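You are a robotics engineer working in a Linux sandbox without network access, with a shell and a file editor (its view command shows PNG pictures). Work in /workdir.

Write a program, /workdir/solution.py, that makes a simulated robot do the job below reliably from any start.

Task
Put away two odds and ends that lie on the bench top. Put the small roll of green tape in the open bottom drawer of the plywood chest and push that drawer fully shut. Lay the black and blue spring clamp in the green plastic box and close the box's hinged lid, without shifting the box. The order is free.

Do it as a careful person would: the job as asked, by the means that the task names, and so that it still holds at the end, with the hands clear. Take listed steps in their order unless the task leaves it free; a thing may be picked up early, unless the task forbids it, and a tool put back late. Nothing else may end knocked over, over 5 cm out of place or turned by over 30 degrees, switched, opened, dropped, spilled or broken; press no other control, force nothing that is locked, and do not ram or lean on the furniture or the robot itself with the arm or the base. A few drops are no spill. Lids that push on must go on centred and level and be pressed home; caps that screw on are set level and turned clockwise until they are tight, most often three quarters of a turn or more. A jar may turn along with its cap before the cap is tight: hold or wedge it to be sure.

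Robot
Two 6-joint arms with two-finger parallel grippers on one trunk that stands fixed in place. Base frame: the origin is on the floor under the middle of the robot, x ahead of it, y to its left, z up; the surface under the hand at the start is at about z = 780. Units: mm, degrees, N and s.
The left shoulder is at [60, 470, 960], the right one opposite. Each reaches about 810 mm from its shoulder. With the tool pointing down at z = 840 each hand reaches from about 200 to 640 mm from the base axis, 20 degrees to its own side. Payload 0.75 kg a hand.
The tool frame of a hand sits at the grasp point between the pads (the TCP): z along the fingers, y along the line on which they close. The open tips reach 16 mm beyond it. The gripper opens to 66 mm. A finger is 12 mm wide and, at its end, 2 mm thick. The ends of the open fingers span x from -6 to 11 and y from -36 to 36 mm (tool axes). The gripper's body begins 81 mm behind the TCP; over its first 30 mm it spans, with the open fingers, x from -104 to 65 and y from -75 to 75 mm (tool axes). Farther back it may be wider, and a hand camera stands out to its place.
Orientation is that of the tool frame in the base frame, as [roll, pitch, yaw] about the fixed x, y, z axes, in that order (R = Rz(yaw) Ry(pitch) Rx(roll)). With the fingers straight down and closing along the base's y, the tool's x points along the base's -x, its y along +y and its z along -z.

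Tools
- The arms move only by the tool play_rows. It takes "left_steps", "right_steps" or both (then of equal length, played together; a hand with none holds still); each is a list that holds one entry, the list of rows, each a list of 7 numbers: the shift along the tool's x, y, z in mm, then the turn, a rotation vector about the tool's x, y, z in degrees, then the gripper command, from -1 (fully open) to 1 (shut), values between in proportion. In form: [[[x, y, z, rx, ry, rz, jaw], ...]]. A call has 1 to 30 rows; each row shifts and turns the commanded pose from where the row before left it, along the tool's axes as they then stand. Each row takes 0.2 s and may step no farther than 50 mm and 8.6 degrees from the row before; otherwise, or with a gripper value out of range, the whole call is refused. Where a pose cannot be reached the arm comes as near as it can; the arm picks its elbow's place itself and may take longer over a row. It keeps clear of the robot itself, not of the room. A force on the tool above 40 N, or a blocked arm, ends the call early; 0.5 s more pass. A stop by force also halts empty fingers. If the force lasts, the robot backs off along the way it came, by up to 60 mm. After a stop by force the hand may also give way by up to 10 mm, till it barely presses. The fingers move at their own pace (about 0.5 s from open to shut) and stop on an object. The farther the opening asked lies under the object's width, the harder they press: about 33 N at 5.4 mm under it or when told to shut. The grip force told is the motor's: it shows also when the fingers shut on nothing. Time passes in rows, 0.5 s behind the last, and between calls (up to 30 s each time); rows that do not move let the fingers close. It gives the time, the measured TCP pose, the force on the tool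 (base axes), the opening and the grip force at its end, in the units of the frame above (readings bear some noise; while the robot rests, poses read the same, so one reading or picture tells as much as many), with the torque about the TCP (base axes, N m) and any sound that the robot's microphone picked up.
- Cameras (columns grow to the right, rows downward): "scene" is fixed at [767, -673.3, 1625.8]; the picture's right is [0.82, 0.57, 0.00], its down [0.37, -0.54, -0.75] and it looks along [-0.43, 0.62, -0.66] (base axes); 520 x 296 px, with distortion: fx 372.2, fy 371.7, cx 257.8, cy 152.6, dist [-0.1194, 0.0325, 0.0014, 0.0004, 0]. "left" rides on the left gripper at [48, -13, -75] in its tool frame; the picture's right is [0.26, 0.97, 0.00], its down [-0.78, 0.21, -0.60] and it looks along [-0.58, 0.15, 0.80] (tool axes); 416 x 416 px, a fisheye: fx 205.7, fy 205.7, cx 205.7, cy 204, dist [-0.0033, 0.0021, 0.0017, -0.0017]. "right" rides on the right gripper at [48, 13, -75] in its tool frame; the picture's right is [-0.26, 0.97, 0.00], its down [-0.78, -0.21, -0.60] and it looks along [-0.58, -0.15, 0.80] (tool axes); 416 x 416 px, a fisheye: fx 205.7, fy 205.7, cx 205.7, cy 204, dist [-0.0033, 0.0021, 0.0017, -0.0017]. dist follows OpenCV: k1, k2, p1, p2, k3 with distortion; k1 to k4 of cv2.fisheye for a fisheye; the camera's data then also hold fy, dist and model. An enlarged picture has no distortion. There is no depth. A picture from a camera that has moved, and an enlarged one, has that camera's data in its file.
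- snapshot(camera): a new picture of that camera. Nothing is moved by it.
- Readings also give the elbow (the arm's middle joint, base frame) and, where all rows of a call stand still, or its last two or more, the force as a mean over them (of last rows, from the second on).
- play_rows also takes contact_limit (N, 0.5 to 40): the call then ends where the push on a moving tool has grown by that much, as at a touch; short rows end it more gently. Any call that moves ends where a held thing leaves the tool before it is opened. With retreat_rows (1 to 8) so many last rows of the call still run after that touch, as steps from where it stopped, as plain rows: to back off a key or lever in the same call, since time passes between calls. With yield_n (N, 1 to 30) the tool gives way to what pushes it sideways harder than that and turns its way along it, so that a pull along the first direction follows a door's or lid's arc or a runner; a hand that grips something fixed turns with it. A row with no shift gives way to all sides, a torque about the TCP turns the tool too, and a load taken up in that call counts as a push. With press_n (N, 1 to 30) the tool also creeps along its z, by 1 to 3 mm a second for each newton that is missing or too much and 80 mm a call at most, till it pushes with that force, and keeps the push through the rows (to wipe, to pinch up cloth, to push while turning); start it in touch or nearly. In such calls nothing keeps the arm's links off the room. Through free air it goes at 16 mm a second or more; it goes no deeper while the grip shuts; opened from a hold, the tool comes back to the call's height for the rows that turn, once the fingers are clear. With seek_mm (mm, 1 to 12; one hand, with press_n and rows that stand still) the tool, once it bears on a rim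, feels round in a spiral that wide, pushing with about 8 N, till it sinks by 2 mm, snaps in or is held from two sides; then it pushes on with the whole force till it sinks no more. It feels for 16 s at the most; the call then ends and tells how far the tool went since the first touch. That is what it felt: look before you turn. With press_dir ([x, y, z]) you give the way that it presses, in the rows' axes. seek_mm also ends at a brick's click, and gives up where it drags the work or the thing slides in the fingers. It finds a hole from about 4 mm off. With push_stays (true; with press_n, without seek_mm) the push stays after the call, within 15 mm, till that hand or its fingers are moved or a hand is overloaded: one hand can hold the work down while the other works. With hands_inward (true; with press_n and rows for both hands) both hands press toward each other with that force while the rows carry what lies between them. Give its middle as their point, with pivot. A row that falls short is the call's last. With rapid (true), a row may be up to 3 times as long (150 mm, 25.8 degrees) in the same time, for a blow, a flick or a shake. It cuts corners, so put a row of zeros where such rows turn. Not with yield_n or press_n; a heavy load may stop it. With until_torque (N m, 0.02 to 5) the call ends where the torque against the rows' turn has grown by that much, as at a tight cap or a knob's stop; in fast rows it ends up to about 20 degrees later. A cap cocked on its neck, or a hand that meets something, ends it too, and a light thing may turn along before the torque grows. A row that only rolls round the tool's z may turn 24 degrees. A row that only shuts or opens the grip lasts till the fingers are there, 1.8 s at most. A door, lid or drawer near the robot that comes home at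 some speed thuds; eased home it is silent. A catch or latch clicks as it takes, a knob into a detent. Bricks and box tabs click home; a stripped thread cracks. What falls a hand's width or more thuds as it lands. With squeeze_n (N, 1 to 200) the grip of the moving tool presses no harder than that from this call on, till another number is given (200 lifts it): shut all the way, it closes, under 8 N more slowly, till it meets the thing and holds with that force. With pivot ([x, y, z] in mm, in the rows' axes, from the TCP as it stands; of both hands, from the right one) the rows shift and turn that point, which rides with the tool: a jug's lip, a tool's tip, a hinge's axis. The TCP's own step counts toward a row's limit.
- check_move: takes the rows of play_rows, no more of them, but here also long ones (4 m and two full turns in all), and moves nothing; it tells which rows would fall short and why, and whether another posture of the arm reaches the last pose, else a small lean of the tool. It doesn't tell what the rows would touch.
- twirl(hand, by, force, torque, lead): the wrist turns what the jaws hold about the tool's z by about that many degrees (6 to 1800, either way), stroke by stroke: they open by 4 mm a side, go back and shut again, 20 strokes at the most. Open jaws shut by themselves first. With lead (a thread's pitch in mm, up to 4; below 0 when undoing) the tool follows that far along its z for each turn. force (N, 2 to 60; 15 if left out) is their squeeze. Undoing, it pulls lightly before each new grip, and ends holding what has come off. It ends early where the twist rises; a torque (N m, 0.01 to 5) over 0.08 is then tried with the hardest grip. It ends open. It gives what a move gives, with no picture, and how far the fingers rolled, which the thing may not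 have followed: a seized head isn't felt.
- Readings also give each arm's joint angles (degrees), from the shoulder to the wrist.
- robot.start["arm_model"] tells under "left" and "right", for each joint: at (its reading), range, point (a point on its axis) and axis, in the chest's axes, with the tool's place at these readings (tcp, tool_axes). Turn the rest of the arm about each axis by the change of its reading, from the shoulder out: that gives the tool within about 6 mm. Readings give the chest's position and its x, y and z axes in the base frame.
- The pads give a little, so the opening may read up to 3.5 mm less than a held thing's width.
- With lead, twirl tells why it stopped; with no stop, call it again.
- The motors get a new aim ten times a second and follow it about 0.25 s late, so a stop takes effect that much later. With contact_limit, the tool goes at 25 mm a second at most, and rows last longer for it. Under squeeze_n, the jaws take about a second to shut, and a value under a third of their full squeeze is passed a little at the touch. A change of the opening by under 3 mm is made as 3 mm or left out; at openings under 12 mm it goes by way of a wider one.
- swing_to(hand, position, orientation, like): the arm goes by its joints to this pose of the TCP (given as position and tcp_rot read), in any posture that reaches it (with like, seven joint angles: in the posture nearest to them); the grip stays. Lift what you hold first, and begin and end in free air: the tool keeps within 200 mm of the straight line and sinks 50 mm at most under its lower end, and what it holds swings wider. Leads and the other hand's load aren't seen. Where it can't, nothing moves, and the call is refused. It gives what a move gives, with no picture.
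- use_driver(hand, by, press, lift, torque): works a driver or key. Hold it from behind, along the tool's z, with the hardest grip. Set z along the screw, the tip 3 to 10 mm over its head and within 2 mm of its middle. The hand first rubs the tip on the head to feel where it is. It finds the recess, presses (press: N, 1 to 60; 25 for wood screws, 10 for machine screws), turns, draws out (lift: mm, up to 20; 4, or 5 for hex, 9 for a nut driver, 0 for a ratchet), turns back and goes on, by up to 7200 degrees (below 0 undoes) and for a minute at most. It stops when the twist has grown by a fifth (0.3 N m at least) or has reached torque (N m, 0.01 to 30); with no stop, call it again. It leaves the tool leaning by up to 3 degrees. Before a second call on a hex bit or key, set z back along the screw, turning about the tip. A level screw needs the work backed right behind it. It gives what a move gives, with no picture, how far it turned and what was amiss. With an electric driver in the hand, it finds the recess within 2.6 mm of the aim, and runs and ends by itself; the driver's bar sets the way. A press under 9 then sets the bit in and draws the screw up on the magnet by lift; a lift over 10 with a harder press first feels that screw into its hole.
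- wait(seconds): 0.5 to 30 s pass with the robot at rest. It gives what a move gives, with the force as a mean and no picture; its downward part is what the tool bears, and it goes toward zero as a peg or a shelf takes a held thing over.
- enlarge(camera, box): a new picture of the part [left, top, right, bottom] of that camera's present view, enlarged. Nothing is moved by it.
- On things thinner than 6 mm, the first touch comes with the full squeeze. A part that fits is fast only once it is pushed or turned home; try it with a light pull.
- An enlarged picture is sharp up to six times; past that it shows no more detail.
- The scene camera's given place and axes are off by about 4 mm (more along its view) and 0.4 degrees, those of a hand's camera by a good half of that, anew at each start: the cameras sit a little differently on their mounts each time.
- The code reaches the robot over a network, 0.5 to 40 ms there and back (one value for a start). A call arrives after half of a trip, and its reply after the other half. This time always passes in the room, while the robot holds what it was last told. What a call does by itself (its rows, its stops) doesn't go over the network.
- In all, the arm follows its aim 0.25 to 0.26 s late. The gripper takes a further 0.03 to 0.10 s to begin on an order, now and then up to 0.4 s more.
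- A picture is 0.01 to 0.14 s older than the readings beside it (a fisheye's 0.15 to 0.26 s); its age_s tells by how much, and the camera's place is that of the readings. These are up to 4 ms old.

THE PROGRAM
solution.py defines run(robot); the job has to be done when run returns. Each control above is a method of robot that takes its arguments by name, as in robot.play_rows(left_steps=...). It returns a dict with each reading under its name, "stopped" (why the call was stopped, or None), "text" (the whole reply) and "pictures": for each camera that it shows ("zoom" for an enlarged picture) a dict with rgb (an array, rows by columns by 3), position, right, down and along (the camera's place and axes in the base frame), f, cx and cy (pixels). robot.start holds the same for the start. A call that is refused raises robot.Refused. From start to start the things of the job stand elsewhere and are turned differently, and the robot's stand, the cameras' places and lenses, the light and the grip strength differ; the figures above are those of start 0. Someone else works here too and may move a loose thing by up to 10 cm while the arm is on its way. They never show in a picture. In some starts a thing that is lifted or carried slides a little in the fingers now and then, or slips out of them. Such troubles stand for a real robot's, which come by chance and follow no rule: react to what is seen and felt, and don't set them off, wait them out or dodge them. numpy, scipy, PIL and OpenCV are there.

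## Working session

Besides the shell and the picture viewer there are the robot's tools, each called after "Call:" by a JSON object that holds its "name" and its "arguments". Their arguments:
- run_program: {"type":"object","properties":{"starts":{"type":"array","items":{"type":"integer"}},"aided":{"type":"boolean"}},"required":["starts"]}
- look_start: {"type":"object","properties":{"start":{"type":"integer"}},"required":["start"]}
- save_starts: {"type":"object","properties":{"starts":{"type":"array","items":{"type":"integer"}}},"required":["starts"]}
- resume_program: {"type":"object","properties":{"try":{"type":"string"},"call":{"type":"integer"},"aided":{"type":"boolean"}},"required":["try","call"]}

Start 0 reads:
time: 0.0
left_position: [268.5, 110.7, 1171.6]
left_tcp_rot: [179.5, -0.3, -180.0]
left_force: [-0.2, 0.6, -0.1]
left_torque: [0.01, 0.03, 0.01]
left_grip_width: 66.1
left_grasp_force: 0.0
left_joint angles: [59.9, 19.7, 0.0, 40.5, 0.0, 120.4, 59.8]
left_elbow: [138.9, 334.0, 1222.1]
right_position: [300.5, -470.2, 1157.9]
right_tcp_rot: [-179.9, -0.4, -179.9]
right_force: [-0.4, -0.2, -0.2]
right_torque: [0.01, -0.07, 0.02]
right_grip_width: 66.1
right_grasp_force: 0.0
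right_joint angles: [0.0, -19.2, 0.0, 90.8, -0.1, 108.9, -0.2]
right_elbow: [17.0, -470.1, 1262.9]
chest position: [-0.1, -0.1, 960.1]
chest axes: [[1.0, 0.0, 0.0], [0.0, 1.0, 0.0], [0.0, 0.0, 1.0]]
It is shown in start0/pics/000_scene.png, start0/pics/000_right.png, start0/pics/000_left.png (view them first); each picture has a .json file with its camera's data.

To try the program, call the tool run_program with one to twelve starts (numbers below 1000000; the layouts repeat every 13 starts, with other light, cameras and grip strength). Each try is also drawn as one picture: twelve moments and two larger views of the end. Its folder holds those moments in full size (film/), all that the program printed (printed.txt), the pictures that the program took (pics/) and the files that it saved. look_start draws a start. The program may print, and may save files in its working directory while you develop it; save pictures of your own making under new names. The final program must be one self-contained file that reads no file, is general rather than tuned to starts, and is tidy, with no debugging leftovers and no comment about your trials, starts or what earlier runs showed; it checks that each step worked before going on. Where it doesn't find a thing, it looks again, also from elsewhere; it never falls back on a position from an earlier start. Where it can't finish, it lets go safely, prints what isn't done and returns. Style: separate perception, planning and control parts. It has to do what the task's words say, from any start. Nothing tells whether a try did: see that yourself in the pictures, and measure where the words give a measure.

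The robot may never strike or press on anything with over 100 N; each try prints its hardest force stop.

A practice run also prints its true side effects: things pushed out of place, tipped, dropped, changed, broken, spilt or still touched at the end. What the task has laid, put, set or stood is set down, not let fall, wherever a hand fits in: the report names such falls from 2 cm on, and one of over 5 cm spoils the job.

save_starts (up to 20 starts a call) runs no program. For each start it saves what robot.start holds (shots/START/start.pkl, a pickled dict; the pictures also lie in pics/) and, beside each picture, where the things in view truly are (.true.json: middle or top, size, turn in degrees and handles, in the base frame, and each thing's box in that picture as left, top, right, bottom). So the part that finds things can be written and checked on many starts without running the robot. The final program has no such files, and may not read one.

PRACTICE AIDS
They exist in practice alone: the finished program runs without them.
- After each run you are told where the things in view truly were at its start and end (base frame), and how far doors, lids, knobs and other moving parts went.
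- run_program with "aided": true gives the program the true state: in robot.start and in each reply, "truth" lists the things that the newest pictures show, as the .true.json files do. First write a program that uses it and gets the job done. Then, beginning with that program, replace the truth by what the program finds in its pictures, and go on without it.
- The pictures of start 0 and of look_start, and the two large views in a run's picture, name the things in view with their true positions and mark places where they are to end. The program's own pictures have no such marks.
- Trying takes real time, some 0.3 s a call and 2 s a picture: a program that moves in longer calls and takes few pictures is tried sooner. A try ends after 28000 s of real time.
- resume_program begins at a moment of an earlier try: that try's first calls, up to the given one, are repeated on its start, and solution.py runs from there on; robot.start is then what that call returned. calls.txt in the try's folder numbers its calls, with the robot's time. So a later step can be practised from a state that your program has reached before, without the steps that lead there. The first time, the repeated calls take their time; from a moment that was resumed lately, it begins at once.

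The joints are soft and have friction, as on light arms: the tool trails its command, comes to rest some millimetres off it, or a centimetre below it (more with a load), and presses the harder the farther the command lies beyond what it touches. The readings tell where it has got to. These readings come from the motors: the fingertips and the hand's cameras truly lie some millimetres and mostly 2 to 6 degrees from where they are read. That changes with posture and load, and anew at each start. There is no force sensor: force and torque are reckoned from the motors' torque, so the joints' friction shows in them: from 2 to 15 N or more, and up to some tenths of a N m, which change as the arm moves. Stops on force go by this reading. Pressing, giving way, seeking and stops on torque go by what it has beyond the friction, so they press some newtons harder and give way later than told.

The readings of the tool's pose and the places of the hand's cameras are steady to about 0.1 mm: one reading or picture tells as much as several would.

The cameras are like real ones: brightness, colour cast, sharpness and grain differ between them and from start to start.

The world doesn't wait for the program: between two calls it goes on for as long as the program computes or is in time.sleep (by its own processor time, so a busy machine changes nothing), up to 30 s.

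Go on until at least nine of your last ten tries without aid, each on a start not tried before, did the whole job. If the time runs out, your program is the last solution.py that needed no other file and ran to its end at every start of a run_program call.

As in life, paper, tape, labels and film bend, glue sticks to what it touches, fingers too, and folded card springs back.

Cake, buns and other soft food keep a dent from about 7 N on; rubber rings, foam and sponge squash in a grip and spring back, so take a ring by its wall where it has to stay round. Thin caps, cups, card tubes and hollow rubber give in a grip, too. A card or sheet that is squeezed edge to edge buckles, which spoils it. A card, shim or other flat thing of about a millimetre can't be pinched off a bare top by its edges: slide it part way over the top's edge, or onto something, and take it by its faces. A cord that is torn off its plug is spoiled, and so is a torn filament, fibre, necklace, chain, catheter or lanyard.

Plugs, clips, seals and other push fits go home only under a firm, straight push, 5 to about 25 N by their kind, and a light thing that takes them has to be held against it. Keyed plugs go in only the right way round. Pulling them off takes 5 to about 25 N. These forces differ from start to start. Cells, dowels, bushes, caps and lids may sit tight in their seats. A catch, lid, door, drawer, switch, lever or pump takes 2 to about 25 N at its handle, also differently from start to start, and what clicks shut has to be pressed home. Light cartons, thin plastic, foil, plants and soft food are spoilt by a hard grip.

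```bash
cd /workdir; ls -laR . | head -50; cat start0/pics/*.json; nproc; free -g; python3 -c "import cv2, numpy, scipy; print(cv2.__version__, numpy.__version__, scipy.__version__)"; pip list 2>/dev/null
```

```text
.:
total 16
drwxr-xr-x  4 agent agent 4096 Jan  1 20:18 .
drwxr-xr-x 22 root  root  4096 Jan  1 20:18 ..
drwxr-xr-x  2 agent agent 4096 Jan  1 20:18 pics
drwxr-xr-x  3 agent agent 4096 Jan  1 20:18 start0

./pics:
total 8
drwxr-xr-x 2 agent agent 4096 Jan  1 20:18 .
drwxr-xr-x 4 agent agent 4096 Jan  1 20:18 ..

./start0:
total 12
drwxr-xr-x 3 agent agent 4096 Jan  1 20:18 .
drwxr-xr-x 4 agent agent 4096 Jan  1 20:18 ..
drwxr-xr-x 2 agent agent 4096 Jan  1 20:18 pics

./start0/pics:
total 780
drwxr-xr-x 2 agent agent   4096 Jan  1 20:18 .
drwxr-xr-x 3 agent agent   4096 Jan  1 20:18 ..
-rw-r--r-- 1 agent agent    270 Jan  1  1970 000_left.json
-rw-r--r-- 1 agent agent 252697 Jan  1  1970 000_left.png
-rw-r--r-- 1 agent agent    274 Jan  1  1970 000_right.json
-rw-r--r-- 1 agent agent 268139 Jan  1  1970 000_right.png
-rw-r--r-- 1 agent agent    270 Jan  1  1970 000_scene.json
-rw-r--r-- 1 agent agent 253600 Jan  1  1970 000_scene.png
{"position": [222.4, 97.1, 1247.2], "right": [-0.2556, 0.9667, 0.0082], "down": [0.778, 0.2006, 0.5954], "along": [0.574, 0.1586, -0.8034], "f": 205.7, "cx": 205.7, "cy": 204.0, "fy": 205.7, "dist": [-0.0033, 0.0021, 0.0017, -0.0017], "model": "fisheye", "age_s": 0.216}{"position": [253.6, -458.3, 1233.5], "right": [0.2551, 0.9669, -0.0043], "down": [0.78, -0.2032, 0.5917], "along": [0.5713, -0.1542, -0.8061], "f": 205.7, "cx": 205.7, "cy": 204.0, "fy": 205.7, "dist": [-0.0033, 0.0021, 0.0017, -0.0017], "model": "fisheye", "age_s": 0.204}{"position": [767.0, -673.3, 1625.8], "right": [0.8241, 0.5664, 0.0], "down": [0.3732, -0.543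, -0.7522], "along": [-0.426, 0.62, -0.6589], "f": 372.2, "cx": 257.8, "cy": 152.6, "fy": 371.7, "dist": [-0.1194, 0.0325, 0.0014, 0.0004, 0], "model": "radial", "age_s": 0.082}2
               total        used        free      shared  buff/cache   available
Mem:               3           0           3           0           0           3
Swap:              0           0           0
4.12.0 2.3.5 1.16.1
```

View /workdir/start0/pics/000_scene.png

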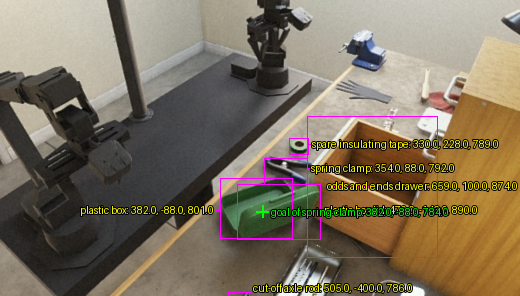

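View /workdir/start0/pics/000_right.png

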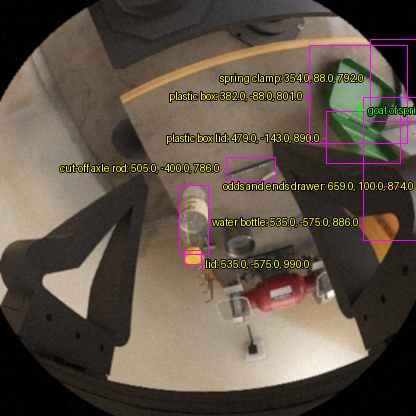

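View /workdir/start0/pics/000_left.png

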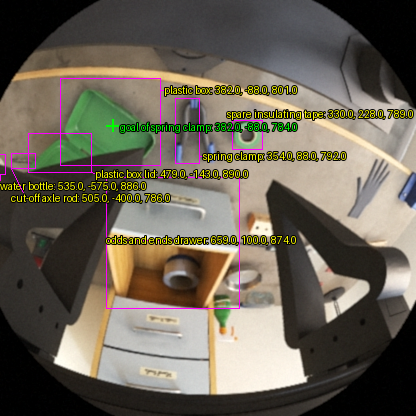

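Call:
{"name": "save_starts", "arguments": {"starts": [0,1,2,3,4,5,6,7,8,9,10,11,12,13,14,15,16,17,18,19]}}

```text
shots/0: start.pkl, pics/000_scene.true.json, pics/000_right.true.json, pics/000_left.true.json
shots/1: start.pkl, pics/000_scene.true.json, pics/000_right.true.json, pics/000_left.true.json
shots/2: start.pkl, pics/000_scene.true.json, pics/000_right.true.json, pics/000_left.true.json
shots/3: start.pkl, pics/000_scene.true.json, pics/000_right.true.json, pics/000_left.true.json
shots/4: start.pkl, pics/000_scene.true.json, pics/000_right.true.json, pics/000_left.true.json
shots/5: start.pkl, pics/000_scene.true.json, pics/000_right.true.json, pics/000_left.true.json
shots/6: start.pkl, pics/000_scene.true.json, pics/000_right.true.json, pics/000_left.true.json
shots/7: start.pkl, pics/000_scene.true.json, pics/000_right.true.json, pics/000_left.true.json
shots/8: start.pkl, pics/000_scene.true.json, pics/000_right.true.json, pics/000_left.true.json
shots/9: start.pkl, pics/000_scene.true.json, pics/000_right.true.json, pics/000_left.true.json
shots/10: start.pkl, pics/000_scene.true.json, pics/000_right.true.json, pics/000_left.true.json
shots/11: start.pkl, pics/000_scene.true.json, pics/000_right.true.json, pics/000_left.true.json
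shots/12: start.pkl, pics/000_scene.true.json, pics/000_right.true.json, pics/000_left.true.json
shots/13: start.pkl, pics/000_scene.true.json, pics/000_right.true.json, pics/000_left.true.json
shots/14: start.pkl, pics/000_scene.true.json, pics/000_right.true.json, pics/000_left.true.json
shots/15: start.pkl, pics/000_scene.true.json, pics/000_right.true.json, pics/000_left.true.json
shots/16: start.pkl, pics/000_scene.true.json, pics/000_right.true.json, pics/000_left.true.json
shots/17: start.pkl, pics/000_scene.true.json, pics/000_right.true.json, pics/000_left.true.json
shots/18: start.pkl, pics/000_scene.true.json, pics/000_right.true.json, pics/000_left.true.json
shots/19: start.pkl, pics/000_scene.true.json, pics/000_right.true.json, pics/000_left.true.json
```

```bash
cd /workdir; ls -R shots/0; cat shots/0/pics/000_scene.true.json; echo; cat shots/0/pics/000_left.true.json; echo; python3 -c "
import pickle, numpy as np
s=pickle.load(open('shots/0/start.pkl','rb'))
def show(d,ind=0):
    for k,v in d.items():
        if isinstance(v,dict): print(' '*ind+k); show(v,ind+2)
        elif isinstance(v,np.ndarray): print(' '*ind+k, v.shape if v.size>20 else v)
        else: print(' '*ind+k, repr(v))
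show(s)
"
```

```text
shots/0:
pics
start.pkl

shots/0/pics:
000_left.json
000_left.png
000_left.true.json
000_right.json
000_right.png
000_right.true.json
000_scene.json
000_scene.png
000_scene.true.json
{"time_s": 0.0, "things": [{"name": "spare insulating tape", "centre": [330.0, 228.0, 789.0], "size": [62.0, 62.0, 19.0], "yaw": -68.0, "tilt": 0, "foot_top_z": [780.0, 799.0], "box": [289, 138, 308, 154]}, {"name": "odds and ends drawer", "centre": [659.0, 100.0, 874.0], "handles": [[469.0, 100.0, 915.0]], "moves": "slides", "axis": [-1.0, 0.0, 0.0], "now": 260.0, "shut_open": [0.0, 285.0], "box": [307, 116, 437, 257]}, {"name": "spring clamp", "centre": [354.0, 88.0, 792.0], "size": [152.0, 43.0, 23.0], "yaw": -168.0, "tilt": 2, "foot_top_z": [779.0, 806.0], "handles": [[385.0, 118.0, 791.0]], "box": [264, 158, 307, 184]}, {"name": "green box", "top": [382.0, -88.0, 784.0], "size": [182.0, 110.0], "yaw": -119.0}, {"name": "plastic box lid", "centre": [479.0, -143.0, 890.0], "handles": [[481.0, -144.0, 961.0]], "moves": "turns", "axis": [0.49, 0.87, 0.0], "pivot": [444.0, -123.0, 824.0], "now": 105.0, "shut_open": [0.0, 105.0], "box": [237, 184, 320, 239]}, {"name": "lid", "centre": [535.0, -575.0, 990.0], "size": [32.0, 32.0, 13.0], "yaw": -70.0, "tilt": 0, "foot_top_z": [983.0, 996.0]}, {"name": "water bottle", "centre": [535.0, -575.0, 886.0], "size": [64.0, 64.0, 213.0], "yaw": -70.0, "tilt": 0, "foot_top_z": [780.0, 993.0]}, {"name": "cut-off axle rod", "centre": [505.0, -400.0, 786.0], "size": [160.0, 12.0, 12.0], "yaw": -87.0, "tilt": 0, "foot_top_z": [780.0, 792.0], "box": [228, 292, 249, 316]}, {"name": "plastic box", "centre": [382.0, -88.0, 801.0], "size": [210.0, 138.0, 43.0], "yaw": -119.0, "tilt": 0, "foot_top_z": [780.0, 823.0], "box": [220, 178, 292, 238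]}]}
{"time_s": 0.0, "things": [{"name": "spare insulating tape", "centre": [330.0, 228.0, 789.0], "size": [62.0, 62.0, 19.0], "yaw": -68.0, "tilt": 0, "foot_top_z": [780.0, 799.0], "box": [232, 120, 262, 149]}, {"name": "odds and ends drawer", "centre": [659.0, 100.0, 874.0], "handles": [[469.0, 100.0, 915.0]], "moves": "slides", "axis": [-1.0, 0.0, 0.0], "now": 260.0, "shut_open": [0.0, 285.0], "box": [106, 177, 239, 308]}, {"name": "spring clamp", "centre": [354.0, 88.0, 792.0], "size": [152.0, 43.0, 23.0], "yaw": -168.0, "tilt": 2, "foot_top_z": [779.0, 806.0], "handles": [[385.0, 118.0, 791.0]], "box": [175, 98, 199, 163]}, {"name": "green box", "top": [382.0, -88.0, 784.0], "size": [182.0, 110.0], "yaw": -119.0}, {"name": "plastic box lid", "centre": [479.0, -143.0, 890.0], "handles": [[481.0, -144.0, 961.0]], "moves": "turns", "axis": [0.49, 0.87, 0.0], "pivot": [444.0, -123.0, 824.0], "now": 105.0, "shut_open": [0.0, 105.0], "box": [28, 133, 91, 172]}, {"name": "lid", "centre": [535.0, -575.0, 990.0], "size": [32.0, 32.0, 13.0], "yaw": -70.0, "tilt": 0, "foot_top_z": [983.0, 996.0]}, {"name": "water bottle", "centre": [535.0, -575.0, 886.0], "size": [64.0, 64.0, 213.0], "yaw": -70.0, "tilt": 0, "foot_top_z": [780.0, 993.0], "box": [-26, 154, 5, 174]}, {"name": "cut-off axle rod", "centre": [505.0, -400.0, 786.0], "size": [160.0, 12.0, 12.0], "yaw": -87.0, "tilt": 0, "foot_top_z": [780.0, 792.0], "box": [11, 153, 35, 168]}, {"name": "plastic box", "centre": [382.0, -88.0, 801.0], "size": [210.0, 138.0, 43.0], "yaw": -119.0, "tilt": 0, "foot_top_z": [780.0, 823.0], "box": [60, 78, 160, 165]}]}
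stopped None
text 'time: 0.0\nleft_position: [268.5, 110.7, 1171.6]\nleft_tcp_rot: [179.5, -0.3, -180.0]\nleft_force: [-0.2, 0.6, -0.1]\nleft_torque: [0.01, 0.03, 0.01]\nleft_grip_width: 66.1\nleft_grasp_force: 0.0\nleft_joint angles: [59.9, 19.7, 0.0, 40.5, 0.0, 120.4, 59.8]\nleft_elbow: [138.9, 334.0, 1222.1]\nright_position: [300.5, -470.2, 1157.9]\nright_tcp_rot: [-179.9, -0.4, -179.9]\nright_force: [-0.4, -0.2, -0.2]\nright_torque: [0.01, -0.07, 0.02]\nright_grip_width: 66.1\nright_grasp_force: 0.0\nright_joint angles: [0.0, -19.2, 0.0, 90.8, -0.1, 108.9, -0.2]\nright_elbow: [17.0, -470.1, 1262.9]\nchest position: [-0.1, -0.1, 960.1]\nchest axes: [[1.0, 0.0, 0.0], [0.0, 1.0, 0.0], [0.0, 0.0, 1.0]]'
time 0.0
left_position [268.5, 110.7, 1171.6]
left_tcp_rot [179.5, -0.3, -180.0]
left_force [-0.2, 0.6, -0.1]
left_torque [0.01, 0.03, 0.01]
left_grip_width 66.1
left_grasp_force 0.0
left_joint angles [59.9, 19.7, 0.0, 40.5, 0.0, 120.4, 59.8]
left_elbow [138.9, 334.0, 1222.1]
right_position [300.5, -470.2, 1157.9]
right_tcp_rot [-179.9, -0.4, -179.9]
right_force [-0.4, -0.2, -0.2]
right_torque [0.01, -0.07, 0.02]
right_grip_width 66.1
right_grasp_force 0.0
right_joint angles [0.0, -19.2, 0.0, 90.8, -0.1, 108.9, -0.2]
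right_elbow [17.0, -470.1, 1262.9]
chest position [-0.1, -0.1, 960.1]
chest axes [[1.0, 0.0, 0.0], [0.0, 1.0, 0.0], [0.0, 0.0, 1.0]]
pictures
  scene
    position [ 767.  -673.3 1625.8]
    right [0.8241 0.5664 0.    ]
    down [ 0.3732 -0.543  -0.7522]
    along [-0.426   0.62   -0.6589]
    f 372.2
    cx 257.8
    cy 152.6
    fy 371.7
    dist [-0.1194  0.0325  0.0014  0.0004  0.    ]
    model 'radial'
    age_s 0.082
    rgb (296, 520, 3)
  right
    position [ 253.6 -458.3 1233.5]
    right [ 0.2551  0.9669 -0.0043]
    down [ 0.78   -0.2032  0.5917]
    along [ 0.5713 -0.1542 -0.8061]
    f 205.7
    cx 205.7
    cy 204.0
    fy 205.7
    dist [-0.0033  0.0021  0.0017 -0.0017]
    model 'fisheye'
    age_s 0.204
    rgb (416, 416, 3)
  left
    position [ 222.4   97.1 1247.2]
    right [-0.2556  0.9667  0.0082]
    down [0.778  0.2006 0.5954]
    along [ 0.574   0.1586 -0.8034]
    f 205.7
    cx 205.7
    cy 204.0
    fy 205.7
    dist [-0.0033  0.0021  0.0017 -0.0017]
    model 'fisheye'
    age_s 0.216
    rgb (416, 416, 3)
arm_model
  left
    at [59.87, 19.68, 0.0, 40.54, 0.02, 120.35, 59.84]
    range [[-175.0, 175.0], [-104.0, 70.0], [0.0, 0.0], [2.0, 178.0], [-175.0, 175.0], [-105.0, 126.0], [-175.0, 175.0]]
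    point [[60.0, 470.0, -48.0], [60.0, 470.0, 0.0], [60.0, 470.0, 0.0], [138.9, 334.1, 262.4], [226.0, 184.0, 361.7], [269.6, 108.9, 411.4], [269.0, 109.8, 306.6]]
    axis [[0.0, 0.0, -1.0], [0.8649, 0.502, 0.0], [0.0, 0.0, 0.0], [0.8649, 0.502, 0.0], [-0.4358, 0.7507, -0.4966], [0.8649, 0.5019, -0.0002], [0.0053, -0.0086, 0.9999]]
    slides [False, False, False, False, False, False, False]
    tcp [268.6, 110.6, 211.6]
    tool_axes [[-1.0, -0.0001, 0.0045], [-0.0001, 1.0, 0.0086], [-0.0045, 0.0086, -1.0]]
  right
    at [0.0, -19.22, 0.0, 90.8, -0.08, 108.91, -0.16]
    range [[-175.0, 175.0], [-104.0, 70.0], [0.0, 0.0], [2.0, 178.0], [-175.0, 175.0], [-105.0, 126.0], [-175.0, 175.0]]
    point [[60.0, -470.0, -48.1], [60.0, -470.0, 0.0], [60.0, -470.0, 0.0], [17.4, -470.0, 302.9], [207.2, -470.0, 366.1], [302.1, -470.0, 397.7], [301.2, -470.1, 292.9]]
    axis [[0.0, 0.0, 1.0], [-0.0001, 1.0, 0.0], [0.0, 0.0, 0.0], [-0.0001, 1.0, 0.0], [0.9487, 0.0001, 0.316], [0.0003, 1.0, -0.0012], [-0.0085, -0.0012, -1.0]]
    slides [False, False, False, False, False, False, False]
    tcp [300.4, -470.2, 198.0]
    tool_axes [[-1.0, -0.0016, 0.0077], [-0.0016, 1.0, -0.0012], [-0.0077, -0.0012, -1.0]]
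```

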